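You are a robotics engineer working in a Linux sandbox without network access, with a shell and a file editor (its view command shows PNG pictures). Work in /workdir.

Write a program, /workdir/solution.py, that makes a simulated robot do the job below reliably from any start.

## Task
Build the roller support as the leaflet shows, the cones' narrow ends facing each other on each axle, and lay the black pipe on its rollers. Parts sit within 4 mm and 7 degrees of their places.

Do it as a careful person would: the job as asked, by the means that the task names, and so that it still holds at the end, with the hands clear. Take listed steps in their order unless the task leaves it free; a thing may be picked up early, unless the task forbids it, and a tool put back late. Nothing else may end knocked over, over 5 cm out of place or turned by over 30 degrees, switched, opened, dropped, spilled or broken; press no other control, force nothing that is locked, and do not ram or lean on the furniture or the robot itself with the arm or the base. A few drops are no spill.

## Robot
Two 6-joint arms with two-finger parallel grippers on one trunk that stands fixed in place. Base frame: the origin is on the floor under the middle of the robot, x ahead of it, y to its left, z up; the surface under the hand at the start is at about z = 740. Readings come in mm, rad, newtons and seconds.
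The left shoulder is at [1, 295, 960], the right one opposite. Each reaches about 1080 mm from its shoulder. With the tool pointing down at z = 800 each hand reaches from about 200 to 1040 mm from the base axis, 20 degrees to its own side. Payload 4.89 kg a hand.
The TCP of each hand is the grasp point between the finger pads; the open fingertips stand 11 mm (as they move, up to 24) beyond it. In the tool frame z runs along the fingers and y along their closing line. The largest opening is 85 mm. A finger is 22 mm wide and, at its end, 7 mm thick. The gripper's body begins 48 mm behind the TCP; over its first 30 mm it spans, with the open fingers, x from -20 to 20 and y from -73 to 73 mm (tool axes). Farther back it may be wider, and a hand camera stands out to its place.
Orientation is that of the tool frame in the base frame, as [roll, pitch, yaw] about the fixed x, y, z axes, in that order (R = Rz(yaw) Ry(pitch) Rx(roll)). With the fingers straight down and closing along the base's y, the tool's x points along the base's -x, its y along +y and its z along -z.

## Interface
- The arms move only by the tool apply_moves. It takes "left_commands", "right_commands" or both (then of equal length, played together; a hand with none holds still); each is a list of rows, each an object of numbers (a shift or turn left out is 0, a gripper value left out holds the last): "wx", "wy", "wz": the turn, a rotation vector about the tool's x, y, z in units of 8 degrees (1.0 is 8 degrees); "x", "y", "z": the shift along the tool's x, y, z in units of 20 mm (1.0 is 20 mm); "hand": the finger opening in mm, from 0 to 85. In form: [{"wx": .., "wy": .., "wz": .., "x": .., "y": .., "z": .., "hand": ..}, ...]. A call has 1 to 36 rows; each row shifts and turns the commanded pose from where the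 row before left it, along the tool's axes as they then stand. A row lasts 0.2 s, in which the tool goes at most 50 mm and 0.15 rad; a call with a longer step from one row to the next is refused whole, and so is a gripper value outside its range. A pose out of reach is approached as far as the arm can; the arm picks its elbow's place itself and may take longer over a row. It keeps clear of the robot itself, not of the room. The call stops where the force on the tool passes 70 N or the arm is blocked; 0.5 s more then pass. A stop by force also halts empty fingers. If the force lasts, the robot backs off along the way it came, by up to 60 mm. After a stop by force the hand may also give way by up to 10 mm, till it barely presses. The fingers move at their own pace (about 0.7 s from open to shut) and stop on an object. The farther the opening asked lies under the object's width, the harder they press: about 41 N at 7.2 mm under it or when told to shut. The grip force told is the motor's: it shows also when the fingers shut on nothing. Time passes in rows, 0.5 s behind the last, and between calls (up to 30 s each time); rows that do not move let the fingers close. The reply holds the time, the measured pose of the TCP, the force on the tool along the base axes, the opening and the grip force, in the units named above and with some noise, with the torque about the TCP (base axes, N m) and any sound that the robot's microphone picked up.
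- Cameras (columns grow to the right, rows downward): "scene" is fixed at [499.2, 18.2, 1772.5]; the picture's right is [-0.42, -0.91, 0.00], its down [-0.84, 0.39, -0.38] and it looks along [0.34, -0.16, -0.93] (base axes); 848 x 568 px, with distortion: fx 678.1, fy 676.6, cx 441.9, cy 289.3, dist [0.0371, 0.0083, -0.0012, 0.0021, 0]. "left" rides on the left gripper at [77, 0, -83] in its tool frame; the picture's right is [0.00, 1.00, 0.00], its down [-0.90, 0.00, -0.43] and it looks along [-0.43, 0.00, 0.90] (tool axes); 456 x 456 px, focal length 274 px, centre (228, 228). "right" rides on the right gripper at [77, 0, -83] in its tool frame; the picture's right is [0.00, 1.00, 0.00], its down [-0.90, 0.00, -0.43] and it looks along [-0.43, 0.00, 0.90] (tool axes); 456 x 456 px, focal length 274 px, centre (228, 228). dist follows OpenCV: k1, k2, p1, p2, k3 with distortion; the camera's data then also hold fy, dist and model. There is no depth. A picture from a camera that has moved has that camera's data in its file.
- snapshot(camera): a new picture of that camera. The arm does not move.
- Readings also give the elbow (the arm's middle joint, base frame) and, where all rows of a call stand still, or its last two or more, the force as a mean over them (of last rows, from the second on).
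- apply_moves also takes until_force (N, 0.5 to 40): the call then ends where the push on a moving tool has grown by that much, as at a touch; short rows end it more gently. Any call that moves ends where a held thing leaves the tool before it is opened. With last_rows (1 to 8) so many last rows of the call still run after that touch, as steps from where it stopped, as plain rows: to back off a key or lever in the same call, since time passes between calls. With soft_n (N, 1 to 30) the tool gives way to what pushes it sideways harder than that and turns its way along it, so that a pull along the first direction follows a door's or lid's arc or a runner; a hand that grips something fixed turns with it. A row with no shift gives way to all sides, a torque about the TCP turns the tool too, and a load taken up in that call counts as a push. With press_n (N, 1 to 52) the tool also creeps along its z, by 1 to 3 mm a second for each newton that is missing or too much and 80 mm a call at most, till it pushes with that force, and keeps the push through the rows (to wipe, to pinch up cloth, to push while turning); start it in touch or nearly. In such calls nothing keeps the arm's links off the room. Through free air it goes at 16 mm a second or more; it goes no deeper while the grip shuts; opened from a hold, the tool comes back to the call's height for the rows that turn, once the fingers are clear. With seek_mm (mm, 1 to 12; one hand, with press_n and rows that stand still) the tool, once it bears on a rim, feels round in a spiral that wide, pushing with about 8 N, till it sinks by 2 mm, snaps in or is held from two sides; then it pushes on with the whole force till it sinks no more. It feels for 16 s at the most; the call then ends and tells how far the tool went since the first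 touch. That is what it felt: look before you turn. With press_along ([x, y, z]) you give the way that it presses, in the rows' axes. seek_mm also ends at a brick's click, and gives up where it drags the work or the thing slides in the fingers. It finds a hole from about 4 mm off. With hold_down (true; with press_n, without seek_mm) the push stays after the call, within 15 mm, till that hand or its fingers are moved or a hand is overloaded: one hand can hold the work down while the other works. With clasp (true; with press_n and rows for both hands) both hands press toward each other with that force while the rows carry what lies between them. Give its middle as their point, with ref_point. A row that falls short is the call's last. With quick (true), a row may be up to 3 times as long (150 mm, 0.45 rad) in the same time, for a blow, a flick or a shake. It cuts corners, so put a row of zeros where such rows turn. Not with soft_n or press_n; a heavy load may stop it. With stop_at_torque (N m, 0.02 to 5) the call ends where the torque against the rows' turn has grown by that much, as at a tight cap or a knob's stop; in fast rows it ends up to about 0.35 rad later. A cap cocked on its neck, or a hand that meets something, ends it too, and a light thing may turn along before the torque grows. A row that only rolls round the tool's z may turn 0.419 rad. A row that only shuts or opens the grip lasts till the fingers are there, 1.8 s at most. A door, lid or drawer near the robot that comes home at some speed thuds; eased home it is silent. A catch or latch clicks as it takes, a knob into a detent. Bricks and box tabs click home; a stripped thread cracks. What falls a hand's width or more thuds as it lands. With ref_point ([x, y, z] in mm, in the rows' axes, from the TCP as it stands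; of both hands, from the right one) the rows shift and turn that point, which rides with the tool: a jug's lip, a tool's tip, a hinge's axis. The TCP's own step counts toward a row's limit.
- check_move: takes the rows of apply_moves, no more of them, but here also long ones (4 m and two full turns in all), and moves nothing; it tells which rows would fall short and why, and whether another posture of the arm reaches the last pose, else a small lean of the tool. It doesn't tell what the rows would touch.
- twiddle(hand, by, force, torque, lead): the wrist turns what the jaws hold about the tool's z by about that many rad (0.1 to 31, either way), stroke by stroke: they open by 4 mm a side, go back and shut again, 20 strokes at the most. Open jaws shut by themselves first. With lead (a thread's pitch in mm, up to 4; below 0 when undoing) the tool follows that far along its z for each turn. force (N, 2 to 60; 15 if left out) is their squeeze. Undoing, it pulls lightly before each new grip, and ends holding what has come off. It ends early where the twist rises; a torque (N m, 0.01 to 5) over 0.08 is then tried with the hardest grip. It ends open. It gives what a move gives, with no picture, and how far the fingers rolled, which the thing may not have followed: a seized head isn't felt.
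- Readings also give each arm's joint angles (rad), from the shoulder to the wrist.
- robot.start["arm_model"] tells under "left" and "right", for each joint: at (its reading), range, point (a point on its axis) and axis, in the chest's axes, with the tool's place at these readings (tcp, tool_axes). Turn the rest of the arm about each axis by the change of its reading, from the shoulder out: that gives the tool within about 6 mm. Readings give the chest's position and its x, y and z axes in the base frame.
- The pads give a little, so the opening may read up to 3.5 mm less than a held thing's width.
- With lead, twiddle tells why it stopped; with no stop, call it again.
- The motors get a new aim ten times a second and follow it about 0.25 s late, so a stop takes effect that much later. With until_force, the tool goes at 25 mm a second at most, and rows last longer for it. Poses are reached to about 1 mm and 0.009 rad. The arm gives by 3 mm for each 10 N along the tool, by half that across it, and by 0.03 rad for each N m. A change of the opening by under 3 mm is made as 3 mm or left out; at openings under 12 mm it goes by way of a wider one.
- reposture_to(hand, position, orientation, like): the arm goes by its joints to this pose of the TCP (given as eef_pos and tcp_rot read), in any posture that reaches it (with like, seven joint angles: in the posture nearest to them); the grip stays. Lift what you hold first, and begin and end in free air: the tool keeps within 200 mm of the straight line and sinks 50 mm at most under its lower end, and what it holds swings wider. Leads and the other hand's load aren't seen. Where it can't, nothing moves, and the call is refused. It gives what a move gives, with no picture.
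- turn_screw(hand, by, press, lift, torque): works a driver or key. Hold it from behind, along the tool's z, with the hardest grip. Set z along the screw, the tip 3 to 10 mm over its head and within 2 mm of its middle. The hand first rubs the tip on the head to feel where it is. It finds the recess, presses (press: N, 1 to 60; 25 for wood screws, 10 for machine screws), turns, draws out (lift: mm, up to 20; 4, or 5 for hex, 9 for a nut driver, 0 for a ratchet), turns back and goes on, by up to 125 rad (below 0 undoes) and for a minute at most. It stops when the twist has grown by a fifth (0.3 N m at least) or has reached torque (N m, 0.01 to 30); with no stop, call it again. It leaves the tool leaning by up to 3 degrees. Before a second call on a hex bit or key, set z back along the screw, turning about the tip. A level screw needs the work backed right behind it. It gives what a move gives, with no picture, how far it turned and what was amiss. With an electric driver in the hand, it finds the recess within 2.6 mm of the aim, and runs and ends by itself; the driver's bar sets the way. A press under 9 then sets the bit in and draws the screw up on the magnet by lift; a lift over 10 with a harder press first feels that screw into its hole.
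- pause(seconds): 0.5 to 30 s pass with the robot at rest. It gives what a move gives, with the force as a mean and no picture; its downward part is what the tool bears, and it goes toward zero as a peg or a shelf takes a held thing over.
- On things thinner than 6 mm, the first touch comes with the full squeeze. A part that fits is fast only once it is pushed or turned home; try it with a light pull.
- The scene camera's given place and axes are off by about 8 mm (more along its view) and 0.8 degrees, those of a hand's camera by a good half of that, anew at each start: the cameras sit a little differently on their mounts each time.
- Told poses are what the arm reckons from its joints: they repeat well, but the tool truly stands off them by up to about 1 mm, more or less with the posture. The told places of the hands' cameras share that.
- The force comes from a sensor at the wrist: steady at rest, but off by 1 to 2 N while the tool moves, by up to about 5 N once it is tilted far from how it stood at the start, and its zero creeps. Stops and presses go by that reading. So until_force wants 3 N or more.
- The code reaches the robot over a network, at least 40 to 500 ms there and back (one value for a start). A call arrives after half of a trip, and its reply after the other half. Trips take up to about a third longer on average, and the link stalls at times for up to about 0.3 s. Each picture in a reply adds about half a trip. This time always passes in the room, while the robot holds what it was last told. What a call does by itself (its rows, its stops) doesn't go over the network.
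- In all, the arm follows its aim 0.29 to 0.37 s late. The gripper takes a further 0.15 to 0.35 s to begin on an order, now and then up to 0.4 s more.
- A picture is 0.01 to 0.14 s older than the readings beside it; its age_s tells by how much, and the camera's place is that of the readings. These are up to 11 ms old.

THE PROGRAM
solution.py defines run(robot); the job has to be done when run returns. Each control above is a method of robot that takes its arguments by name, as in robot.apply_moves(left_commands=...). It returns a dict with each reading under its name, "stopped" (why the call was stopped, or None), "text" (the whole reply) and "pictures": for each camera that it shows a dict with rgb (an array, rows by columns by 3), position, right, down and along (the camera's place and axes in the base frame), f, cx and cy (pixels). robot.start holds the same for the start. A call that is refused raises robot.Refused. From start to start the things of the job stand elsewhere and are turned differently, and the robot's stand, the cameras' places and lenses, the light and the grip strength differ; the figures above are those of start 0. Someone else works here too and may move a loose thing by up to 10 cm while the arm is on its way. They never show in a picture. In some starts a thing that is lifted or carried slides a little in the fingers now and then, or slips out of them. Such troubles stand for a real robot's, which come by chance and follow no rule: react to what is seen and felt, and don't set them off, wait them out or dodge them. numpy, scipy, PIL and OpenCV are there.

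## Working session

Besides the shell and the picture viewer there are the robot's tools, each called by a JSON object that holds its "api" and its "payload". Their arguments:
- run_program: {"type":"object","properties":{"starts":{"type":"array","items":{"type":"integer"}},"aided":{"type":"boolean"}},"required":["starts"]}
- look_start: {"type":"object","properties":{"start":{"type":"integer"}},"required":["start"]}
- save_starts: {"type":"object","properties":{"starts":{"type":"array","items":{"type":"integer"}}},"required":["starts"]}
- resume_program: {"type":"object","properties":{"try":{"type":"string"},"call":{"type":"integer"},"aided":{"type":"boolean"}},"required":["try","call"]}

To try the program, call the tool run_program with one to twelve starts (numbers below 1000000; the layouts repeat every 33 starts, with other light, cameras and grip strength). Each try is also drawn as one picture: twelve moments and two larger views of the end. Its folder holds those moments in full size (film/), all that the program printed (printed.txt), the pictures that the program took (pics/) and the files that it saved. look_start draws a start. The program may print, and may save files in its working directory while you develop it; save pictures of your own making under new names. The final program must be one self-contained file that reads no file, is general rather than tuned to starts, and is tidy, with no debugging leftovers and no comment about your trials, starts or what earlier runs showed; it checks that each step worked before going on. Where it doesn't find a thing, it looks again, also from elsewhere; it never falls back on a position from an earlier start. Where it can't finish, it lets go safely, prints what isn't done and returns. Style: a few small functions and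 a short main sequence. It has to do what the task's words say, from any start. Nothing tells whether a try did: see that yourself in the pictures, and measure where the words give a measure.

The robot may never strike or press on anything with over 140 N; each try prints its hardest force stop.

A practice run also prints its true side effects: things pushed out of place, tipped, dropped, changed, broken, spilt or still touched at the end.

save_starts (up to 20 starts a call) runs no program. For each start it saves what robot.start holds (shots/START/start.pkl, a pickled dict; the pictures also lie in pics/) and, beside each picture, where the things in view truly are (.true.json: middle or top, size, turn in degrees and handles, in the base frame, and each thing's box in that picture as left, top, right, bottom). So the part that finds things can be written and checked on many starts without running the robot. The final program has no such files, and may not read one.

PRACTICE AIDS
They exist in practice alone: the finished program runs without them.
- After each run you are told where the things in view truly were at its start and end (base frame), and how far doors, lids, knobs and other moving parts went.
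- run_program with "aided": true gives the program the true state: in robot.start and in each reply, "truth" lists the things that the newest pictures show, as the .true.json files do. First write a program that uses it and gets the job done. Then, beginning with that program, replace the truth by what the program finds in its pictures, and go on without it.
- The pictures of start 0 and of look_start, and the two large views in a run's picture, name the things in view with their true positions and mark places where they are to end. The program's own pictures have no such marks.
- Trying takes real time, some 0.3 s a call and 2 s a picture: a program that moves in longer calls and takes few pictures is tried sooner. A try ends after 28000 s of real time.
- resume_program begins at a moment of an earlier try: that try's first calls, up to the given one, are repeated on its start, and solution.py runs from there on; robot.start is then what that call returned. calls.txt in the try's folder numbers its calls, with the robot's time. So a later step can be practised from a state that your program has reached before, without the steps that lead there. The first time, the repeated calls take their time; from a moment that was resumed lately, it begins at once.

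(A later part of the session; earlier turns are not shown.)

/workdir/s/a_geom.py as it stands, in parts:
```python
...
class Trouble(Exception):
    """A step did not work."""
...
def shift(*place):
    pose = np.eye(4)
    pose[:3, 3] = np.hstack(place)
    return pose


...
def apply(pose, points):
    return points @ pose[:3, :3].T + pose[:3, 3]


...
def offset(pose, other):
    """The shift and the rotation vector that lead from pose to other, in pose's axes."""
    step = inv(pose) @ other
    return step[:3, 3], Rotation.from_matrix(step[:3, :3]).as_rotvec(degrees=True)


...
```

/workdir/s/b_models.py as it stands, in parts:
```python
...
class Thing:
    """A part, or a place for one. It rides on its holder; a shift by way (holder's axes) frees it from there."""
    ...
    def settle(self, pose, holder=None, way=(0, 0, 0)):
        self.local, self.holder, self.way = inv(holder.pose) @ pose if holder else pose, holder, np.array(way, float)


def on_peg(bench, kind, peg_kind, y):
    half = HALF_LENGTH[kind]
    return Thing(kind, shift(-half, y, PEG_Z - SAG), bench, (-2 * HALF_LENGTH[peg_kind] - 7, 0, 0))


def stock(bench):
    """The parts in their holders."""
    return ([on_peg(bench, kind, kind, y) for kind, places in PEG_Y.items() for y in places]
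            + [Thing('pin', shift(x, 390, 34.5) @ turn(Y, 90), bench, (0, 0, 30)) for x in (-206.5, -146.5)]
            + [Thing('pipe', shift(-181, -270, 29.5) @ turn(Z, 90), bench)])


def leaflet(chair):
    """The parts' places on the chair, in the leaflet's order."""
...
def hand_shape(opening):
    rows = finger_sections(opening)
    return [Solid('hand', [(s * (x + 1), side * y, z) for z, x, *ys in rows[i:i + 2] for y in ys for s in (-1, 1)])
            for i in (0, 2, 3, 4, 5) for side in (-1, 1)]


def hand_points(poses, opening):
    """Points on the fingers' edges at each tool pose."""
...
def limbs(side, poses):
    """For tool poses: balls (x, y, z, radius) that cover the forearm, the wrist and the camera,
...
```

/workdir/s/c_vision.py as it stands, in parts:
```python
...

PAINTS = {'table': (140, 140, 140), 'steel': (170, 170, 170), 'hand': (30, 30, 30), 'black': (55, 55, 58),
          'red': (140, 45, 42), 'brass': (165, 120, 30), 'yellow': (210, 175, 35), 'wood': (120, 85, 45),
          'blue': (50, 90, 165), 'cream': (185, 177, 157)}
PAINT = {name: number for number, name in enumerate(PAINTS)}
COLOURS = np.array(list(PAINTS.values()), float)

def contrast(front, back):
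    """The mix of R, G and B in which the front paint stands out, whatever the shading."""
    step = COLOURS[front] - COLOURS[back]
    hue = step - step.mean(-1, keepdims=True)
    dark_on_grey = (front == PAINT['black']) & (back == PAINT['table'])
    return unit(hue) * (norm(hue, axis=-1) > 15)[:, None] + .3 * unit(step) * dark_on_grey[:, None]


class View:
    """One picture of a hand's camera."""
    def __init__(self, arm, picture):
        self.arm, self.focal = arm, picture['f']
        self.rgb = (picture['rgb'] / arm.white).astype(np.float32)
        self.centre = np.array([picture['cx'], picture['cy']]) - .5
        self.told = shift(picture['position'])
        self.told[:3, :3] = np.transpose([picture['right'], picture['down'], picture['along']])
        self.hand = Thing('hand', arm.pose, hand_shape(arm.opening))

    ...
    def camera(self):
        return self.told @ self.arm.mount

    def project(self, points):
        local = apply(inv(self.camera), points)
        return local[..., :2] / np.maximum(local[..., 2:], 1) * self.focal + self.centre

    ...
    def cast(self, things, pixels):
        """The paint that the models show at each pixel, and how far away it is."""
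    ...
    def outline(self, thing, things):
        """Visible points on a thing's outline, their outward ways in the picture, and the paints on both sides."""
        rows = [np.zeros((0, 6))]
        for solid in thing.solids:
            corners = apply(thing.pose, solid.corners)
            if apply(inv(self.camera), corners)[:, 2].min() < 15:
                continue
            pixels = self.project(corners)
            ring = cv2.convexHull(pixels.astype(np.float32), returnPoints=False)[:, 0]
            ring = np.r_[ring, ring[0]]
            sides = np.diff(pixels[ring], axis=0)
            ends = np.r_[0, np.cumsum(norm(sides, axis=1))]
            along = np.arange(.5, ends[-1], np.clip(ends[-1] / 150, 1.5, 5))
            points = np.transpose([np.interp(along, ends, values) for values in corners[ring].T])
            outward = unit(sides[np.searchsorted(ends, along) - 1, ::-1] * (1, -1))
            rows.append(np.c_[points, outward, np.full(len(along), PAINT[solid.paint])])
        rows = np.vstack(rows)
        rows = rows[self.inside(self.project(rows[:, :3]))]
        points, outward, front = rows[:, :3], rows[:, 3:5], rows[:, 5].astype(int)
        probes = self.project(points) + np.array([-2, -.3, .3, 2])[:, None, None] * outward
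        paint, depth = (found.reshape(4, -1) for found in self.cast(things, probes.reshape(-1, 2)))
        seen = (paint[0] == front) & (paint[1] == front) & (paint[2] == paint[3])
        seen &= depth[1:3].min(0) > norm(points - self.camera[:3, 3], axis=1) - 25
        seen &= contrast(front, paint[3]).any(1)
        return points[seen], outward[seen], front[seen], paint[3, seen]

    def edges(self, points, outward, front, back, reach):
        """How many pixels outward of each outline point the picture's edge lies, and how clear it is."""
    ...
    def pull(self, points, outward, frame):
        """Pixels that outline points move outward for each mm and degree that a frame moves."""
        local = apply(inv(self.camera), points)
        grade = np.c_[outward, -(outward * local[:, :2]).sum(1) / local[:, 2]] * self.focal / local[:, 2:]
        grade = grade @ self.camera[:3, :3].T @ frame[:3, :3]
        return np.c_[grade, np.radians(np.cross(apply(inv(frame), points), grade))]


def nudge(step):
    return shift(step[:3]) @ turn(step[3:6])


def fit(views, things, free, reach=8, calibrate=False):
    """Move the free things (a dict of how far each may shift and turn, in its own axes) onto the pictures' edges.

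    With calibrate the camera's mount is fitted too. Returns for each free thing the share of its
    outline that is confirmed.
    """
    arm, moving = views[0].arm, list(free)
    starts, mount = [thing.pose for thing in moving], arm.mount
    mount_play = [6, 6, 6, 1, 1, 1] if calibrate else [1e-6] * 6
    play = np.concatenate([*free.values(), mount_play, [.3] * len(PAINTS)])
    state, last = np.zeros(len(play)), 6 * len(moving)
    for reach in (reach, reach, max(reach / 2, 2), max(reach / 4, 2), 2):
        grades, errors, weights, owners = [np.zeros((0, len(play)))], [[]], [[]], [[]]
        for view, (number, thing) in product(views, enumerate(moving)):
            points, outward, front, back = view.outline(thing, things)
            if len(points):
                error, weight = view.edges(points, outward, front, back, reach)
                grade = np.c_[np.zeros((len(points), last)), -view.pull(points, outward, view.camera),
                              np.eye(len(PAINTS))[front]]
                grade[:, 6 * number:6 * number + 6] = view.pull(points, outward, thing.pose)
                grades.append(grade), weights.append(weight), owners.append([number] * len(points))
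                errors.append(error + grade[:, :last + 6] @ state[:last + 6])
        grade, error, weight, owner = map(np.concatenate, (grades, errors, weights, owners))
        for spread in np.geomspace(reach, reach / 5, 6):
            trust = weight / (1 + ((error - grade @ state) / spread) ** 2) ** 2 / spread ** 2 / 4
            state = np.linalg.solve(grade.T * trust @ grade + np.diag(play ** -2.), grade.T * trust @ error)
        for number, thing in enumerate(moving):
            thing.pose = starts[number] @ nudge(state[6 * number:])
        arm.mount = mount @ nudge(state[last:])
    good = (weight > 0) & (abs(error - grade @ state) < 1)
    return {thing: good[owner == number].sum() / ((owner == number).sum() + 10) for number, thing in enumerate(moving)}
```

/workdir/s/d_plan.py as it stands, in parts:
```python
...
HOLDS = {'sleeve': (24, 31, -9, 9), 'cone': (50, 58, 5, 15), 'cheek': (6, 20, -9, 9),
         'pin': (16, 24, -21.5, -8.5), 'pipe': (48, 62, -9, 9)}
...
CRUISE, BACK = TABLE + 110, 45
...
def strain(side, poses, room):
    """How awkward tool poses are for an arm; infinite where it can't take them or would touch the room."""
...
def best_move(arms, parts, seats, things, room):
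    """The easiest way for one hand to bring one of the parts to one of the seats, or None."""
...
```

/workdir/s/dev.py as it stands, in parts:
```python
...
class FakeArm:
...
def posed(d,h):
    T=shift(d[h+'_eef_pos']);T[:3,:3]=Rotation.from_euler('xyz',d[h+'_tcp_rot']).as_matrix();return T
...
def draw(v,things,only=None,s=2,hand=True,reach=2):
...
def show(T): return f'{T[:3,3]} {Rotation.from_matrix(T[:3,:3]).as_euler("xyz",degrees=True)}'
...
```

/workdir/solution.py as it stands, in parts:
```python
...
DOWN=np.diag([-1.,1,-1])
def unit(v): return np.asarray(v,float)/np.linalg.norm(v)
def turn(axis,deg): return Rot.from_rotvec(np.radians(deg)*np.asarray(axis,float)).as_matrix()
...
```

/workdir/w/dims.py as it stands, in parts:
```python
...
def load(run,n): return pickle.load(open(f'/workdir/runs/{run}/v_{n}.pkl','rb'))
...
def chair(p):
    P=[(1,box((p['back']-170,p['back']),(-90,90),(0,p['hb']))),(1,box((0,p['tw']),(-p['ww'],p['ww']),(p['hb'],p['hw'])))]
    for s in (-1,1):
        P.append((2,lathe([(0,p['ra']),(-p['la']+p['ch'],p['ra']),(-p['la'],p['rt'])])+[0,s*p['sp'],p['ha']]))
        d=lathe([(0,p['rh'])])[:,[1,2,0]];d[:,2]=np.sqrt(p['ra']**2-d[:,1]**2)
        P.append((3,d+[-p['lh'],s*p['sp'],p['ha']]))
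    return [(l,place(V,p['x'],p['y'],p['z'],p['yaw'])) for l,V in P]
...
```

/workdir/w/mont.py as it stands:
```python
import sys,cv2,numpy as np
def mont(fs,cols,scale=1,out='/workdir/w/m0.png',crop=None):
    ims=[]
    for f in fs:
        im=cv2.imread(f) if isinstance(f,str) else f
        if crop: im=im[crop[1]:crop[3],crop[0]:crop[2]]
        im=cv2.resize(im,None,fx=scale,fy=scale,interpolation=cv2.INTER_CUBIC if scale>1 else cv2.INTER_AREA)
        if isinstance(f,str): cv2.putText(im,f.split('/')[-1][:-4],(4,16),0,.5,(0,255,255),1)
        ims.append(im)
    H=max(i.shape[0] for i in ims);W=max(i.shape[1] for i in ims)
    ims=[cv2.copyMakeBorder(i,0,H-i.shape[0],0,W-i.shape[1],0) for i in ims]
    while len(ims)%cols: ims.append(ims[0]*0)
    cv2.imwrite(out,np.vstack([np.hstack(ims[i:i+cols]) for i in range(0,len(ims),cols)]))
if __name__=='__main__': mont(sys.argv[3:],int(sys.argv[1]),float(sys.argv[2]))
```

```bash
cd /workdir/s && python3 - <<'EOF'
s=open('c_vision.py').read()
a=s.index("PAINTS = ");b=s.index("PAINT = {")
s=s[:a]+'''PAINTS = {'table': (140, 140, 140), 'paper': (200, 200, 200), 'mirror': (170, 170, 170), 'hand': (30, 30, 30),
          'steel': (170, 170, 170), 'black': (55, 55, 58), 'red': (140, 45, 42), 'brass': (165, 120, 30),
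          'yellow': (210, 175, 35), 'wood': (120, 85, 45), 'blue': (50, 90, 165), 'cream': (185, 177, 157)}
'''+s[b:]
s=s.replace('''def contrast(front''','''def hue(colours):
    """Which of a few distinct paints each colour is closest to, whatever its brightness."""
    def tint(rgb):
        return (rgb - rgb.mean(-1, keepdims=True)) / (rgb.mean(-1, keepdims=True) + 20)
    kinds = np.array([PAINT[name] for name in ('table', 'red', 'brass', 'wood', 'blue', 'cream')])
    return kinds[norm(tint(colours)[..., None, :] - tint(COLOURS[kinds]), axis=-1).argmin(-1)]


def whiteness(pictures):
    """The colour cast of a camera, from the grey table in its pictures."""
    rgb = np.vstack([cv2.blur(picture['rgb'], (5, 5))[:260:4, ::4].reshape(-1, 3) for picture in pictures]) + 1.
    rgb = rgb[(rgb.min(1) > 45) & (rgb.max(1) < 245) & (rgb.min(1) > .6 * rgb.max(1))]
    return np.median(rgb / rgb.mean(1, keepdims=True), 0)


def contrast(front''')
s=s.replace('''        self.rgb = (picture['rgb'] / arm.white).astype(np.float32)
''','''        self.rgb = (picture['rgb'] / arm.white).astype(np.float32)
''')
s=s.replace("self.hand = Thing('hand', arm.pose, hand_shape(arm.opening))","self.hand = Thing('hand', arm.pose, solids=hand_shape(arm.opening))")
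s=s.replace("if apply(inv(self.camera), corners)[:, 2].min() < 15:","if solid.paint in ('table', 'paper', 'mirror') or apply(inv(self.camera), corners)[:, 2].min() < 15:")
a=s.index("def nudge(")
s=s[:a]+'''def nudge(step):
    return shift(step[:3]) @ turn(step[3:6])


def fit(views, things, free, reach=8, calibrate=False):
    """Move things onto the pictures' edges; free tells how far each may shift and turn in its own axes.

    What they hold goes along. With calibrate the camera's mount is fitted too.
    Returns for each of them the share of its outline that the pictures confirm.
    """
    arm, moving = views[0].arm, list(free)
    measured = [thing for thing in things if thing in free or thing.holder in free]
    starts, mount = [thing.local for thing in moving], arm.mount
    play = np.concatenate([*free.values(), [6, 6, 6, 1, 1, 1] if calibrate else [1e-6] * 6, [.3] * len(PAINTS)])
    state, size = np.zeros(len(play)), 6 * len(moving) + 6
    for reach in (reach, reach, max(reach / 2, 2), max(reach / 4, 2), 2):
        rows = [np.zeros((0, len(play) + 3))]
        for view, (number, thing) in product(views, enumerate(measured)):
            points, outward, front, back = view.outline(thing, things)
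            if len(points):
                error, weight = view.edges(points, outward, front, back, reach)
                grade = np.hstack([view.pull(points, outward, other.pose) if other in (thing, thing.holder)
                                   else np.zeros((len(points), 6)) for other in moving]
                                  + [-view.pull(points, outward, view.camera), np.eye(len(PAINTS))[front]])
                rows.append(np.c_[grade, error + grade[:, :size] @ state[:size], weight, [number] * len(points)])
        rows = np.vstack(rows)
        grade, (error, weight, owner) = rows[:, :-3], rows[:, -3:].T
        for spread in np.geomspace(reach, reach / 5, 6):
            trust = weight / (1 + ((error - grade @ state) / spread) ** 2) ** 2 / (2 * spread) ** 2
            state = np.linalg.solve(grade.T * trust @ grade + np.diag(play ** -2.), grade.T * trust @ error)
        for number, thing in enumerate(moving):
            thing.local = starts[number] @ nudge(state[6 * number:])
        arm.mount = mount @ nudge(state[size - 6:])
    good = (weight > 0) & (abs(error - grade @ state) < 1)
    return {thing: good[owner == number].sum() / ((owner == number).sum() + 10) for number, thing in enumerate(measured)}


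def resting_poses(thing):
    """The ways that a thing can lie on the table, with the middle of its first solid over the origin."""
    tilts = {'sleeve': [0 * Y, 90 * Y], 'cone': [90 * Y, -90 * Y, -29 * Y], 'pin': [10 * Y, -90 * Y]}.get(thing.kind, [0 * Y])
    for tilt in tilts:
        yaws = range(-8, 9, 2) if thing.kind == 'bench' else [0] if abs(tilt[1]) == 90 else range(0, 360, 10)
        for yaw in yaws:
            pose = turn(Z, yaw) @ turn(tilt) @ shift(-thing.solids[0].corners.mean(0))
            yield shift(0, 0, TABLE - apply(pose, thing.corners)[:, 2].min()) @ pose


def search(views, thing, things):
    """Put a thing where the pictures show its paint and nothing else explains that; returns the confirmed share."""
    others = [other for other in things if thing not in (other, other.holder)]
    solids, dice = thing.solids[:7], np.random.default_rng(0)
    points = np.vstack([dice.dirichlet([2 / len(s.corners)] * len(s.corners), 80 // len(solids)) @ s.corners for s in solids])
    wanted = np.repeat(hue(COLOURS[[PAINT[solid.paint] for solid in solids]]), 80 // len(solids))
    patches, guesses = [Patches(view, others) for view in views], []
    for pose in resting_poses(thing):
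        height = apply(pose, solids[0].corners.mean(0))[2]
        places = np.unique(np.round(np.vstack([seen.places(wanted[0], height) for seen in patches]) / 6), axis=0) * 6
        if len(places):
            score = sum(seen.agreement(places[:, None] + apply(pose, points), wanted) for seen in patches)
            guesses.append((score.max(), shift(places[score.argmax()]) @ pose))
    results = [(0, 0, thing.local)]
    for score, pose in sorted(guesses, key=lambda guess: -guess[0])[:5]:
        thing.settle(pose)
        share = fit(views, things, {thing: play(thing, 15, 5, .05, 8)}, 12)[thing]
        results.append((score * share, share, thing.local))
    _, share, thing.local = max(results, key=lambda result: result[0])
    return share


def play(thing, level, height, tilt, yaw):
    """How far a thing may shift and turn along its own axes, given that for the room's."""
    up = abs(thing.pose[2, :3]) > .7
    return np.r_[np.where(up, height, level), np.where(up, yaw, tilt)]


class Patches:
    """A picture's coarse hues, beside those that the known things explain."""
    STEP = 3

    def __init__(self, view, known):
        self.view, self.seen = view, hue(cv2.blur(view.rgb, (3, 3))[::self.STEP, ::self.STEP])
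        pixels = np.argwhere(self.seen >= 0)[:, ::-1] * self.STEP
        paint, self.depth = (found.reshape(self.seen.shape) for found in view.cast(known, pixels))
        explained = (hue(COLOURS)[paint] == self.seen) | np.isin(paint, (PAINT['paper'], PAINT['hand']))
        self.news = ~explained | (self.seen == PAINT['table'])

    def places(self, wanted, height):
        """The spots on the floor under the unexplained pixels of a hue, if they lie at that height."""
        rays = self.view.rays(np.argwhere(self.news & (self.seen == wanted))[:, ::-1] * self.STEP)
        rays, eye = rays[rays[:, 2] < -.4], self.view.camera[:3, 3]
        return (eye + rays * (height - eye[2]) / rays[:, 2:]) * (1, 1, 0)

    def agreement(self, points, wanted):
        pixels = self.view.project(points)
        inside = self.view.inside(pixels)
        cell = tuple(np.moveaxis(np.round(pixels[..., ::-1] * inside[..., None] / self.STEP).astype(int), -1, 0))
        visible = inside & (norm(points - self.view.camera[:3, 3], axis=-1) < self.depth[cell] + 10)
        return (visible * np.where(self.seen[cell] == wanted, self.news[cell], -1)).mean(-1)


'''
s=s.replace("    play = np.concatenate([*free","    leeway = np.concatenate([*free").replace("np.zeros(len(play)), 6","np.zeros(len(leeway)), 6").replace("len(play) + 3","len(leeway) + 3").replace("np.diag(play ** -2.)","np.diag(leeway ** -2.)")
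open('c_vision.py','w').write(s)

s=open('d_plan.py').read()
s+='''def pointing(place, along):
    """A tool pose with the fingers along a downward direction."""
    axis = np.cross(-Z, unit(along))
    return shift(place) @ turn(unit(axis), np.degrees(np.arcsin(norm(axis)))) @ DOWN


def rolled(side, pose, roll):
    """The pose turned about the fingers till the last joint stands at roll."""
    return pose @ turn(Z, limbs(side, pose)[2] - roll)


def raised(pose, load):
    """The pose lifted till the hand and its load clear all that stands on the table."""
    points = np.vstack([hand_points(pose, 40), apply(pose, np.array([[110, 0, -95]]))]
                       + ([apply(pose @ load.local, load.corners)] if load else []))
    return shift(0, 0, max(CRUISE - points[:, 2].min(), 0)) @ pose


def sweep(side, start, goal):
    """Poses from start to goal that don't take the last joint past its stop."""
    rolls = limbs(side, np.array([start, goal]))[2]
    (place, along), (way, swing) = start[:3, [3, 2]].T, (goal - start)[:3, [3, 2]].T
    count = int(max(norm(way) / 42, norm(swing) / .09, abs(rolls[1] - rolls[0]) / 6.5)) + 1
    return [rolled(side, pointing(place + t * way, along + t * swing), np.interp(t, (0, 1), rolls))
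            for t in np.linspace(0, 1, count + 1)[1:]]


def route(arm, goal, room):
    """A path over the things on the table that keeps the arm off the room."""
    side, start, end = arm.side, raised(arm.aim, arm.load), raised(goal, arm.load)
    hub = pointing((640, room.pose[1, 3] + 200 * side, CRUISE + 60), -Z)
    detour = [rolled(side, hub, roll) for roll in limbs(side, np.array([start, end]))[2]]
    paths = []
    for stops in ([start, end], [start, *detour, end]):
        path = np.array([raised(pose, arm.load) for a, b in zip(stops, stops[1:]) for pose in sweep(side, a, b)])
        costs = strain(side, path, room)
        paths.append((costs.max() - costs[[0, -1]].max().clip(max=50) + len(stops) / 4, [start, *path, goal]))
    return min(paths, key=lambda found: found[0])


def viewpoint(side, target, distance, roll, room):
    """An easy tool pose that points at the target, with the last joint near roll."""
    leans = product(np.arange(-.8, .9, .2), repeat=2)
    poses = [pointing(target, (x, y, -1)) @ shift(0, 0, -distance) for x, y in leans]
    poses = np.array([rolled(side, pose, roll) for pose in poses])
    costs = strain(side, poses, room)
    return poses[costs.argmin()] if costs.min() < np.inf else None


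'''
open('d_plan.py','w').write(s)
EOF
cat > e_arm.py <<'EOF'
# ---------------------------------------------------------------- moving

class Arm:
    def __init__(self, robot, name):
        self.robot, self.name, self.side = robot, name, 1 if name == 'left' else -1
        self.mount, self.white, self.load, self.parked = np.eye(4), None, None, False
        self.read(robot.start)
        self.aim = self.pose

    def read(self, reply):
        self.pose = shift(reply[f'{self.name}_eef_pos'])
        self.pose[:3, :3] = Rotation.from_euler('xyz', reply[f'{self.name}_tcp_rot']).as_matrix()
        self.opening = reply[f'{self.name}_grip_width']

    def picture(self):
        reply = self.robot.snapshot(camera=self.name)
        self.read(reply)
        return reply['pictures'][self.name]

    def look(self):
        return View(self, self.picture())

    def send(self, rows, goal, **options):
        """Play rows that lead to goal; returns whether they ran to their end."""
        for first in range(0, len(rows), 36):
            reply = self.robot.apply_moves(**{f'{self.name}_commands': rows[first:first + 36]}, **options)
            self.read(reply)
            if reply['stopped']:
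                break
        miss, twist = offset(goal, self.pose)
        arrived = not reply['stopped'] and norm(miss) < 3 and norm(twist) < 2
        self.aim = goal @ nudge(.3 * np.r_[miss, twist]) if arrived else self.pose
        return arrived

    def move(self, *goals, step=45, opening=None, **options):
        rows, pose = [], self.aim
        for goal in goals:
            way, twist = offset(pose, goal)
            count = int(max(norm(way) / step, norm(twist) / 8.3)) + 1
            for done in range(count):
                values = np.r_[turn(twist, -done / count)[:3, :3] @ way / 20, twist / 8] / count
                rows.append(dict(zip(('x', 'y', 'z', 'wx', 'wy', 'wz'), values.tolist())))
            pose = goal
        if opening is not None:
            rows[0]['hand'] = opening
        self.parked = False
        return self.send(rows + [{'x': 0}], pose, **options)

    def grip(self, opening):
        self.send([{'hand': opening}, {'x': 0}], self.aim)


EOF
cat > f_job.py <<'EOF'
# ---------------------------------------------------------------- the job

FIRM = 1e-3
IN_HAND = [3, .3, 3, FIRM, 3, .3]


class Job:
    def __init__(self, robot):
        self.arms = self.left, self.right = Arm(robot, 'left'), Arm(robot, 'right')
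        self.bench, self.chair, cheek = (Thing(kind, np.eye(4)) for kind in ('bench', 'chair', 'cheek'))
        self.room = Thing('room', np.eye(4), self.bench)
        self.parts, self.seats = stock(self.bench) + [cheek], leaflet(self.chair)
        self.things = []

    # -- getting about

    def park(self, arm):
        if not arm.parked:
            rest = pointing((400, 340 * arm.side, 1000), -Z)
            path = route(arm, rest, self.room)[1] if self.things else sweep(arm.side, arm.aim, rest)
            arm.parked = arm.move(*path, opening=85)

    def travel(self, arm, goal):
        self.park(self.left if arm is self.right else self.right)
        cost, path = route(arm, goal, self.room)
        if cost == np.inf or not arm.move(*path):
            raise Trouble('the arm did not get through')

    def views(self, arm, targets):
        """Pictures from the given targets, distances and angles of the last joint, as far as they are in reach."""
        pictures = []
        for target, distance, roll in targets:
            pose = viewpoint(arm.side, target, distance, roll, self.room)
            if pose is not None:
                self.travel(arm, pose)
                pictures.append(arm.look())
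        return pictures

    # -- finding things

    def find_bench(self):
        arm, views = self.right, []
        self.park(self.left)
        self.things += [self.bench, self.room] + self.parts[:-1]
        for y in (-150, -320, 20):
            arm.move(*sweep(arm.side, arm.aim, pointing((640, y, 1040), (.25, 0, -1))), opening=85)
            picture = arm.picture()
            arm.white = whiteness([picture])
            views.append(View(arm, picture))
            if search(views, self.bench, self.things) > .3:
                return views
        raise Trouble('the racks were not found')

    def survey(self):
        views = self.find_bench()
        views += self.views(self.right, [(apply(self.bench.pose, np.array([-60, y, 0])), 280, 0) for y in (-250, 270)])
        fit(views, self.things, {self.bench: play(self.bench, 5, 1, FIRM, 1)}, 10, calibrate=True)
        for thing in (self.chair, self.parts[-1]):
            self.things.append(thing)
            if search(views, thing, self.things) < .3:
                raise Trouble(f'the {thing.kind} was not found')
        middle = apply(self.chair.pose, np.array([-70, 0, 30]))
        views += self.views(self.right, [(middle, 150, roll) for roll in (-130, -10, 110)])
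        self.calibrate(views)
        self.left.white = self.right.white
        spots = [((-150, 270, 20), -110), ((-40, 250, 30), 0), ((-100, 150, 30), 110)]
        views = self.views(self.left, [(apply(self.bench.pose, np.array(spot)), 170, roll) for spot, roll in spots])
        self.left.white = self.right.white * whiteness([{'rgb': view.rgb} for view in views])
        for view in views:
            view.rgb *= self.right.white / self.left.white
        self.calibrate(views)

    def calibrate(self, views):
        for reach in (16, 4):
            free = {thing: play(thing, 3, 1, FIRM, 1) for thing in (self.bench, self.chair, self.parts[-1])}
            shares = fit(views, self.things, free, reach, calibrate=True)
        if shares[self.bench] < .3:
            raise Trouble(f'the {views[0].arm.name} camera could not be calibrated')

    def freedom(self, thing):
        """How far a thing, and what holds it, may be from where it is believed to be."""
        if thing is self.bench:
            return {thing: play(thing, 1.5, 1, FIRM, FIRM)}
        if thing.holder is None:
            return {thing: play(thing, 5, 1, FIRM, 3)}
        if thing.holder in self.arms:
            return {thing: IN_HAND}
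        return {thing: [4, .4, .4, FIRM, .5, .5], **self.freedom(thing.holder)}

    def measure(self, arm, *things):
        """Look at things and correct their poses; those that aren't as expected make trouble."""
        free = {key: value for thing in things for key, value in self.freedom(thing).items()}
        before = {thing: thing.local for thing in free}
        shares = fit([arm.look()], self.things, free)
        for thing in things:
            if shares[thing] < .3:
                for other, local in before.items():
                    other.local = local
                raise Missing(thing)

    def find_again(self, arm, thing):
        views = self.views(arm, [(thing.pose[:3, 3] * (1, 1, 0) + TABLE * Z, 230, roll) for roll in (-50, 40)])
        if not views or search(views, thing, self.things) < .3:
            raise Trouble(f'the {thing.kind} is lost')

    # -- handling

    def take(self, move):
        arm, part = move.arm, move.part
        width, opening = HOLDS[part.kind][:2]
        self.travel(arm, raised(part.pose @ move.pick @ move.grip @ shift(0, 0, -BACK), None))
        self.measure(arm, part)
        tool, way = part.pose @ move.pick @ move.grip, part.way_out
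        arm.move(tool @ shift(0, 0, -BACK), opening=opening)
        if not arm.move(tool, step=5, until_force=10):
            raise Trouble(f'the fingers met something at the {part.kind}')
        arm.grip(0)
        if abs(arm.opening - width + 1) > 3:
            raise Trouble(f'the {part.kind} is not in the fingers')
        part.settle(part.pose @ move.pick, arm)
        part.local[1, 3], arm.load = 0, part
        if not arm.move(shift(way) @ arm.aim, step=8):
            raise Trouble(f'the {part.kind} did not come free')

    def slide_home(self, arm, tool, way):
        """Feel the part in along its way, slowly where it enters and where it ends; returns what is left."""
        length = norm(way)
        marks = np.r_[length - 3:length - 14:-2, length - 14:6:-4.5, 5:-1.1:-1.2]
        arm.move(*[shift(unit(way) * mark) @ tool for mark in np.minimum.accumulate(marks)], until_force=8)
        return (arm.pose - tool)[:3, 3] @ unit(way)

    def put(self, move):
        arm, part, seat = move.arm, move.part, move.seat

        def tool(share=0):
            return shift(seat.way_out * share) @ seat.pose @ move.drop @ inv(part.local)

        self.travel(arm, raised(tool(1), part))
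        for _ in range(3):
            self.measure(arm, part, seat.holder)
            if not arm.move(tool(1), step=5, until_force=8):
                raise Trouble(f'the {part.kind} met something')
            self.measure(arm, part)
            if self.slide_home(arm, tool(), seat.way_out) < 3:
                break
            arm.move(tool(1), raised(tool(1), part), step=10)
        else:
            raise Trouble(f'the {part.kind} did not go home')
        part.settle(part.pose, seat.holder, seat.way)
        self.let_go(arm)
        self.measure(arm, part)

    def let_go(self, arm):
        arm.grip(HOLDS[arm.load.kind][1])
        arm.load = None
        arm.move(arm.aim @ shift(0, 0, -BACK), step=15)
        arm.move(raised(arm.aim, None), opening=85)

    def stopovers(self, kind):
        """Free places to hand a part from one hand to the other, those that both reach best first."""
        if kind in HALF_LENGTH:
            spots = [on_peg(self.bench, kind, peg, y) for peg, places in PEG_Y.items() for y in places]
            spots = [spot for spot in spots if all(norm((spot.pose - part.pose)[:3, 3]) > 30 for part in self.parts)]
        else:
            spots = []
        return sorted(spots, key=lambda spot: abs(spot.pose[1, 3]))

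    def plan(self, seat):
        """The next move towards filling a seat."""
        parts = [part for part in self.parts if part.kind == seat.kind and part.holder is not self.chair]
        direct = best_move(self.arms, parts, [seat], self.things, self.room)
        best, cost = direct, direct.cost if direct else np.inf
        for spot in self.stopovers(seat.kind)[:4] if cost > 7 else []:
            first = best_move(self.arms, parts, [spot], self.things, self.room)
            second = first and best_move(self.arms, [spot], [seat], self.things, self.room)
            if second and max(first.cost, second.cost) + 1 < cost:
                best, cost = first, max(first.cost, second.cost) + 1
        if not best:
            raise Trouble(f'no hand can bring a {seat.kind}')
        return best

    def fill(self, seat):
        for _ in range(4):
            move = self.plan(seat)
            try:
                self.take(move)
                self.put(move)
                if move.seat is seat:
                    return
            except Missing as missing:
                if move.arm.load:
                    raise
                self.find_again(move.arm, missing.args[0])
        raise Trouble(f'a {seat.kind} could not be fitted')


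class Missing(Trouble):
    """A thing is not where it was."""


def run(robot):
    job = Job(robot)
    try:
        job.survey()
        for seat in job.seats:
            job.fill(seat)
    except Trouble as trouble:
        print('Not done:', trouble)
    for arm in job.arms:
        job.park(arm)
EOF
cat > wrap.py <<'EOF'


# ================= development wrapper
import pickle as _pk, time as _tm, traceback as _tb
np.set_printoptions(precision=1, suppress=True, linewidth=200)
_LOG, _S = [], {'t': 0, 'n': 0, 'job': None, 'truth': None}
def _log(*a): _LOG.append(f"{_S['t']:6.1f} c{_S['n']} " + ' '.join(map(str, a)))
def _v(T): return np.r_[T[:3, 3], Rotation.from_matrix(T[:3, :3]).as_rotvec(degrees=True)]
class _Robot:
    def __init__(s, r): s.r, s.start, s.Refused, s.k = r, r.start, r.Refused, 0
    def __getattr__(s, n): return getattr(s.r, n)
    def apply_moves(s, **kw):
        r = s.r.apply_moves(**kw); _S['t'] = r['time_s']; _S['n'] += 1
        h = 'left' if 'left_commands' in kw else 'right'
        if r['stopped']: _log('  STOP', h, r['stopped'][:110], r[h + '_eef_pos'], 'F', r[h + '_force'], 'w', r[h + '_grip_width'])
        snd = [l for l in r['text'].split('\n') if 'sound' in l.lower() or 'heard' in l.lower() or 'thud' in l]
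        if snd: _log('  SOUND', snd)
        _S['reply'] = r
        return r
    def snapshot(s, camera):
        r = s.r.snapshot(camera=camera); _S['t'] = r['time_s']; _S['n'] += 1; _S['truth'] = r.get('truth'); _S['pic'] = s.k
        job = _S['job']; d = {k: v for k, v in r.items() if k != 'pictures'}; p = dict(r['pictures'][camera])
        p['rgb'] = cv2.imencode('.png', p['rgb'])[1]; d.update(pic=p, cam=camera, state=_state())
        _pk.dump(d, open(f'v_{s.k:03d}.pkl', 'wb')); s.k += 1
        return r
def _state():
    j = _S['job']; T = j.things
    return dict(things=[(t.kind, t.local, t.holder.name if t.holder in j.arms else T.index(t.holder) if t.holder else None, t.way) for t in T], arms={a.name: (a.mount, a.white) for a in j.arms})
_NAMES = {'sleeve': 'spacer sleeve', 'cone': 'cone roller', 'pin': 'linch pin', 'cheek': 'front cheek', 'pipe': 'heating pipe', 'chair': 'roller chair'}
def _err(t):
    c = apply(t.pose, (t.corners.min(0) + t.corners.max(0)) / 2)
    L = [x for x in _S['truth'] or [] if x['name'] == _NAMES.get(t.kind)]
    if not L: return ''
    x = min(L, key=lambda x: norm(c - x['centre'])); return f"err{c - x['centre']} tilt{x['tilt']}/{np.degrees(np.arccos(t.pose[2, 0 if t.kind not in ('chair', 'cheek') else 2])):.0f}"
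_fit = fit; _Q = {'quiet': 0}
def fit(views, things, free, *a, **k):
    b = {t: t.local for t in free}; r = _fit(views, things, free, *a, **k)
    if not _Q['quiet']:
        _log(f"  fit p{_S['pic']}", ' | '.join(f"{t.kind} {r[t]:.2f} {_v(inv(b[t]) @ t.local)} {_err(t)}" for t in free), f'mount {_v(views[0].arm.mount)}' if k.get('calibrate') else '')
    return r
_search = search
def search(views, thing, things, *a, **k):
    _Q['quiet'] += 1; t0 = _tm.process_time(); r = _search(views, thing, things, *a, **k); _Q['quiet'] -= 1
    _log(f"  search p{_S['pic']}", thing.kind, r, _v(thing.pose), _err(thing), f'{_tm.process_time() - t0:.1f}s'); return r
def _patch(name):
    f = getattr(Job, name)
    def g(self, *a, **k):
        try: r = f(self, *a, **k)
        except Trouble as e:
            if not getattr(e, 'told', 0): _log(' TROUBLE in', name, type(e).__name__, [getattr(x, 'kind', x) for x in e.args]); e.told = 1
            raise
        if name == 'plan': _log(f"PLAN {r.part.kind} {r.arm.name} cost {r.cost:.1f} from {r.part.pose[:3, 3]} to {r.seat.pose[:3, 3]} held {_v(inv(r.grip))[:3]} axis {inv(r.grip)[:3, 0]}")
        if name == 'slide_home': _log('  slide left %.1f' % r, 'F', _S['reply'][a[0].name + '_force'])
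        return r
    setattr(Job, name, g)
for _n in [n for n, f in vars(Job).items() if callable(f) and n[0] != '_']: _patch(_n)
_init = Job.__init__
def _init2(self, robot): _S['job'] = self; _init(self, robot)
Job.__init__ = _init2
_run = run
def run(robot):
    try: _run(_Robot(robot))
    except Exception: _log(_tb.format_exc()); print(_tb.format_exc()[-600:])
    try:
        r = robot.snapshot(camera='scene'); _pk.dump(dict(state=_state(), truth=r.get('truth')), open('end.pkl', 'wb'))
    except Exception: pass
    open('log.txt', 'w').write('\n'.join(_LOG) + '\n')
EOF
cat > mk.sh <<'EOF'
#!/bin/sh
cd /workdir/s; cat a_*.py b_*.py c_*.py d_*.py e_*.py f_*.py > ../solution.py; [ "$1" = final ] || cat wrap.py >> ../solution.py; python3 -c "import ast;ast.parse(open('../solution.py').read())"; wc -l ../solution.py
EOF
chmod +x mk.sh; ./mk.sh; cat > t4.py <<'EOF'
exec(open('/workdir/s/dev.py').read())
for s in (1,-1):
    p=rolled(s,pointing((700,100*s,900),(.3,.2,-1)),50);print(limbs(s,p)[2],p[:3,2],unit(np.array([.3,.2,-1])))
d=pickle.load(open('/workdir/shots/0/start.pkl','rb'));print(limbs(-1,posed(d,'right'))[2],np.degrees(d['right_joint angles'][-1]))
EOF
python3 t4.py
```

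```text
929 ../solution.py
-89.0818273628788 [ 0.28  0.19 -0.94] [ 0.28  0.19 -0.94]
-20.885789995692676 [ 0.28  0.19 -0.94] [ 0.28  0.19 -0.94]
-20.70238473535171 -20.68377640422272
```

```bash
cd /workdir/s && sed -i 's/return pose @ turn(Z, limbs(side, pose)\[2\] - roll)/return pose @ turn(Z, roll - limbs(side, pose)[2])/' d_plan.py && python3 t4.py && ./mk.sh
```

```text
50.00000000000002 [ 0.28  0.19 -0.94] [ 0.28  0.19 -0.94]
49.999999999999986 [ 0.28  0.19 -0.94] [ 0.28  0.19 -0.94]
-20.70238473535171 -20.68377640422272
929 ../solution.py
```

{"api": "run_program", "payload": {"starts": [0], "aided": true}}

```text
start 0: the program ran to its end; ended at 6 s after 4 calls; force stops 0; side effects: none; picture: runs/011_start0/film.png
truly, at the start (base frame, mm): roller chair middle [796.0, -180.0, 774.0], turned -68.0 degrees; spacer sleeve middle [888.0, 247.0, 794.0], turned -90.0 degrees; cone roller middle [881.0, 185.0, 794.0], turned -90.0 degrees; cone roller middle [881.0, 105.0, 794.0], turned -90.0 degrees; spacer sleeve middle [888.0, 43.0, 794.0], turned -90.0 degrees; linch pin middle [690.0, 250.0, 774.0], turned -90.0 degrees; spacer sleeve middle [888.0, -323.0, 794.0], turned -90.0 degrees; cone roller middle [881.0, -385.0, 794.0], turned -90.0 degrees; cone roller middle [881.0, -465.0, 794.0], turned -90.0 degrees; spacer sleeve middle [888.0, -527.0, 794.0], turned -90.0 degrees; linch pin middle [750.0, 250.0, 774.0], turned -90.0 degrees; front cheek middle [755.0, 119.0, 769.0], turned 126.0 degrees; heating pipe middle [716.0, -410.0, 770.0], turned -180.0 degrees
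truly, at the end (base frame, mm): roller chair middle [796.0, -180.0, 774.0], turned -68.0 degrees; spacer sleeve middle [888.0, 247.0, 794.0], turned -90.0 degrees; cone roller middle [881.0, 185.0, 794.0], turned -90.0 degrees; cone roller middle [881.0, 105.0, 794.0], turned -90.0 degrees; spacer sleeve middle [888.0, 43.0, 794.0], turned -90.0 degrees; linch pin middle [690.0, 250.0, 774.0], turned -90.0 degrees; spacer sleeve middle [888.0, -323.0, 794.0], turned -90.0 degrees; cone roller middle [881.0, -385.0, 794.0], turned -90.0 degrees; cone roller middle [881.0, -465.0, 794.0], turned -90.0 degrees; spacer sleeve middle [888.0, -527.0, 794.0], turned -90.0 degrees; linch pin middle [750.0, 250.0, 774.0], turned -90.0 degrees; front cheek middle [755.0, 119.0, 769.0], turned 126.0 degrees; heating pipe middle [716.0, -410.0, 770.0], turned -180.0 degrees; leaflet middle [1042.0, -140.0, 873.0], turned -90.0 degrees
     ~^^^^^^^^^^^^^^^
  File "solution.py", line 707, in survey
    views = self.find_bench()
  File "solution.py", line 910, in g
    try: r = f(self, *a, **k)
             ~^^^^^^^^^^^^^^^
  File "solution.py", line 699, in find_bench
    picture = arm.picture()
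  File "solution.py", line 616, in picture
    reply = self.robot.snapshot(camera=self.name)
  File "solution.py", line 883, in snapshot
    r = s.r.snapshot(camera=camera); _S['t'] = r['time_s']; _S['n'] += 1; _S['truth'] = r.get('truth'); _S['pic'] = s.k
                                               ~^^^^^^^^^^
KeyError: 'time_s'
```

```bash
cd /workdir/runs; cut -c1-260 $(ls -d 0* | tail -1)/log.txt | head -70
```

```text
   5.6 c2 Traceback (most recent call last):
  File "solution.py", line 924, in run
    try: _run(_Robot(robot))
         ~~~~^^^^^^^^^^^^^^^
  File "solution.py", line 856, in run
    job.survey()
    ~~~~~~~~~~^^
  File "solution.py", line 910, in g
    try: r = f(self, *a, **k)
             ~^^^^^^^^^^^^^^^
  File "solution.py", line 707, in survey
    views = self.find_bench()
  File "solution.py", line 910, in g
    try: r = f(self, *a, **k)
             ~^^^^^^^^^^^^^^^
  File "solution.py", line 699, in find_bench
    picture = arm.picture()
  File "solution.py", line 616, in picture
    reply = self.robot.snapshot(camera=self.name)
  File "solution.py", line 883, in snapshot
    r = s.r.snapshot(camera=camera); _S['t'] = r['time_s']; _S['n'] += 1; _S['truth'] = r.get('truth'); _S['pic'] = s.k
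                                               ~^^^^^^^^^^
KeyError: 'time_s'
```

```bash
cd /workdir/s && python3 - <<'EOF'
s=open('e_arm.py').read()
s=s.replace('''        reply = self.robot.snapshot(camera=self.name)
        self.read(reply)
        return reply['pictures'][self.name]''','''        return self.robot.snapshot(camera=self.name)['pictures'][self.name]''')
open('e_arm.py','w').write(s)
s=open('wrap.py').read()
s=s.replace("r = s.r.snapshot(camera=camera); _S['t'] = r['time_s'];","r = s.r.snapshot(camera=camera);").replace("d = {k: v for k, v in r.items() if k != 'pictures'}","d = {k: v for k, v in {**_S['reply'], **r}.items() if k != 'pictures'}").replace("[-600:]","[-300:]")
open('wrap.py','w').write(s)
EOF
./mk.sh
```

```text
927 ../solution.py
```

{"api": "run_program", "payload": {"starts": [0], "aided": true}}

```text
start 0: the program ran to its end; ended at 11 s after 5 calls; force stops 0; side effects: none; picture: runs/012_start0/film.png
truly, at the start (base frame, mm): roller chair middle [796.0, -180.0, 774.0], turned -68.0 degrees; spacer sleeve middle [888.0, 247.0, 794.0], turned -90.0 degrees; cone roller middle [881.0, 185.0, 794.0], turned -90.0 degrees; cone roller middle [881.0, 105.0, 794.0], turned -90.0 degrees; spacer sleeve middle [888.0, 43.0, 794.0], turned -90.0 degrees; linch pin middle [690.0, 250.0, 774.0], turned -90.0 degrees; spacer sleeve middle [888.0, -323.0, 794.0], turned -90.0 degrees; cone roller middle [881.0, -385.0, 794.0], turned -90.0 degrees; cone roller middle [881.0, -465.0, 794.0], turned -90.0 degrees; spacer sleeve middle [888.0, -527.0, 794.0], turned -90.0 degrees; linch pin middle [750.0, 250.0, 774.0], turned -90.0 degrees; front cheek middle [755.0, 119.0, 769.0], turned 126.0 degrees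; heating pipe middle [716.0, -410.0, 770.0], turned -180.0 degrees
truly, at the end (base frame, mm): roller chair middle [796.0, -180.0, 774.0], turned -68.0 degrees; spacer sleeve middle [888.0, 247.0, 794.0], turned -90.0 degrees; cone roller middle [881.0, 185.0, 794.0], turned -90.0 degrees; cone roller middle [881.0, 105.0, 794.0], turned -90.0 degrees; spacer sleeve middle [888.0, 43.0, 794.0], turned -90.0 degrees; linch pin middle [690.0, 250.0, 774.0], turned -90.0 degrees; spacer sleeve middle [888.0, -323.0, 794.0], turned -90.0 degrees; cone roller middle [881.0, -385.0, 794.0], turned -90.0 degrees; cone roller middle [881.0, -465.0, 794.0], turned -90.0 degrees; spacer sleeve middle [888.0, -527.0, 794.0], turned -90.0 degrees; linch pin middle [750.0, 250.0, 774.0], turned -90.0 degrees; front cheek middle [755.0, 119.0, 769.0], turned 126.0 degrees; heating pipe middle [716.0, -410.0, 770.0], turned -180.0 degrees
Not done: the arm did not get through
```

```bash
cd /workdir/runs; cut -c1-260 $(ls -d 0* | tail -1)/log.txt | head -70
```

```text
   5.6 c3   search p0 bench 0.6717557251908397 [898.1 509.4 732.7   0.   -0.    0.5]  0.8s
   5.6 c3   fit p0 bench 0.66 [ 0.5  1.1 -0.1  0.  -0.   0. ]  mount [-1.6  1.4 -2.9  0.2  0.   0.1]
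   5.6 c3   search p0 chair 0.9684466019417476 [ 870.8 -153.2  735.9   -0.     0.    21.9] err[ 6.3 -0.7 -3.1] tilt0/0 0.4s
   5.6 c3   search p0 cheek 0.9159663865546218 [747.  107.8 780.1   0.   -0.  -53.1] err[ 3.2 -2.8 -4.2] tilt0/0 0.2s
   5.6 c3  TROUBLE in travel Trouble ['the arm did not get through']
```

```bash
cd /workdir/s && cat >> dev.py <<'EOF'
def rundir(run): return glob.glob(f'/workdir/runs/{int(run):03d}_*')[0]
def load(run,k):
    """view and things as they were just before picture k"""
    d=pickle.load(open(f'{rundir(run)}/v_{k:03d}.pkl','rb'));d['pic']['rgb']=cv2.imdecode(d['pic']['rgb'],1);h=d['cam']
    arms={n:FakeArm(m,w if w is not None else (1,1,1)) for n,(m,w) in d['state']['arms'].items()}
    for n,a in arms.items(): a.pose=posed(d,n);a.opening=d[n+'_grip_width'];a.side=1 if n=='left' else -1;a.name=n;a.aim=a.pose;a.load=None
    T=[Thing(k_,l,None,w) for k_,l,_,w in d['state']['things']]
    for t,(_,_,hd,_) in zip(T,d['state']['things']): t.holder=arms[hd] if isinstance(hd,str) else None if hd is None else T[hd]
    v=View(arms[h],d['pic']);v.d=d;v.arms=arms;return v,T
EOF
cat > pv.py <<'EOF'
# pv.py cols scale run:k ...   (k+ : overlay of the model known before the picture)
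exec(open('/workdir/s/dev.py').read())
ims=[]
for a in sys.argv[3:]:
    r,k=a.split(':');v,T=load(r,int(k.rstrip('+')));im=draw(v,T if k.endswith('+') else [],s=float(sys.argv[2]),hand=False)
    cv2.putText(im,a,(4,16),0,.5,(0,255,255),1);ims.append(im)
mont(ims,int(sys.argv[1]))
EOF
python3 pv.py 1 1.5 12:0
```

```text
(no output)
```

View /workdir/w/m0.png

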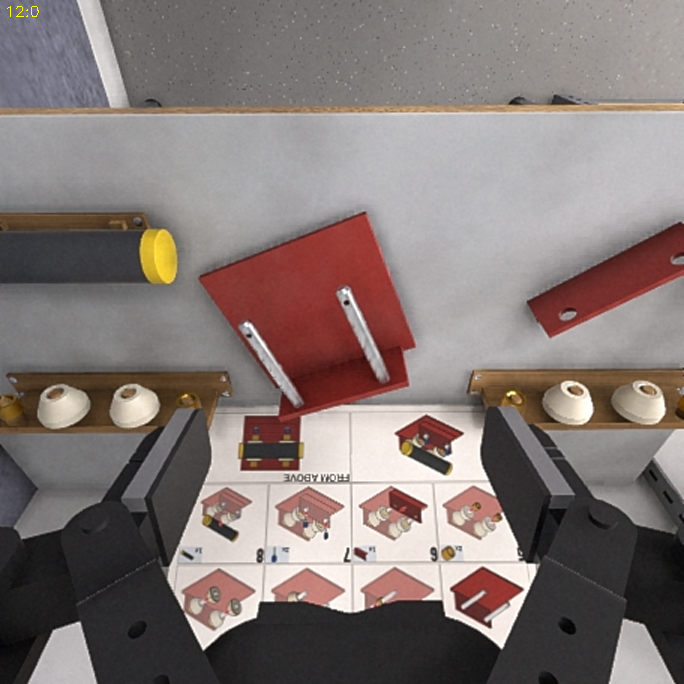

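```bash
cd /workdir/s && python3 - <<'EOF'
s=open('c_vision.py').read()
a=s.index("    others = [other for other in things if thing not in");b=s.index("    for pose in resting_poses(thing):")
s=s[:a]+'''    others = [other for other in things if thing not in (other, other.holder)]
    solids = [(np.eye(4), solid) for solid in thing.solids[:4]]
    solids += [(part.local, part.solids[0]) for part in things if part.holder is thing and part.kind != 'room']
    count, dice = 80 // len(solids), np.random.default_rng(0)
    points = np.vstack([dice.dirichlet(np.full(len(solid.corners), 2 / len(solid.corners)), count)
                        @ apply(local, solid.corners) for local, solid in solids])
    wanted = np.repeat(hue(COLOURS[[PAINT[solid.paint] for _, solid in solids]]), count)
    patches, guesses = [Patches(view, others) for view in views], []
'''+s[b:]
s=s.replace("solids[0].corners.mean(0))[2]","thing.solids[0].corners.mean(0))[2]").replace("thing.thing.","thing.")
open('c_vision.py','w').write(s)
EOF
cat > t4.py <<'EOF'
exec(open('/workdir/s/dev.py').read())
v,T=load(12,0);print(search([v],T[0],T),show(T[0].pose))
EOF
python3 t4.py; ./mk.sh
```

```text
0.752 [ 903.36 -139.81  733.03] [-0.07 -0.02  0.41]
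930 ../solution.py
```

{"api": "run_program", "payload": {"starts": [0], "aided": true}}

```text
start 0: the program ran to its end; ended at 190 s after 78 calls; force stops 0; side effects: rs cone1 on the floor; picture: runs/013_start0/film.png
truly, at the start (base frame, mm): roller chair middle [796.0, -180.0, 774.0], turned -68.0 degrees; spacer sleeve middle [888.0, 247.0, 794.0], turned -90.0 degrees; cone roller middle [881.0, 185.0, 794.0], turned -90.0 degrees; cone roller middle [881.0, 105.0, 794.0], turned -90.0 degrees; spacer sleeve middle [888.0, 43.0, 794.0], turned -90.0 degrees; linch pin middle [690.0, 250.0, 774.0], turned -90.0 degrees; spacer sleeve middle [888.0, -323.0, 794.0], turned -90.0 degrees; cone roller middle [881.0, -385.0, 794.0], turned -90.0 degrees; cone roller middle [881.0, -465.0, 794.0], turned -90.0 degrees; spacer sleeve middle [888.0, -527.0, 794.0], turned -90.0 degrees; linch pin middle [750.0, 250.0, 774.0], turned -90.0 degrees; front cheek middle [755.0, 119.0, 769.0], turned 126.0 degrees; heating pipe middle [716.0, -410.0, 770.0], turned -180.0 degrees
truly, at the end (base frame, mm): roller chair middle [796.0, -180.0, 774.0], turned -68.0 degrees; spacer sleeve middle [888.0, 247.0, 794.0], turned -90.0 degrees; cone roller middle [881.0, 185.0, 794.0], turned -90.0 degrees; cone roller middle [881.0, 105.0, 794.0], turned -90.0 degrees; spacer sleeve middle [838.0, -109.0, 794.0], turned -68.0 degrees; linch pin middle [690.0, 250.0, 774.0], turned -90.0 degrees; spacer sleeve middle [875.0, -202.0, 794.0], turned -68.0 degrees; cone roller middle [881.0, -465.0, 794.0], turned -90.0 degrees; spacer sleeve middle [888.0, -527.0, 794.0], turned -90.0 degrees; linch pin middle [750.0, 250.0, 774.0], turned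 -90.0 degrees; front cheek middle [755.0, 119.0, 769.0], turned 126.0 degrees; heating pipe middle [716.0, -410.0, 770.0], turned -180.0 degrees
Not done: the cone did not go home
```

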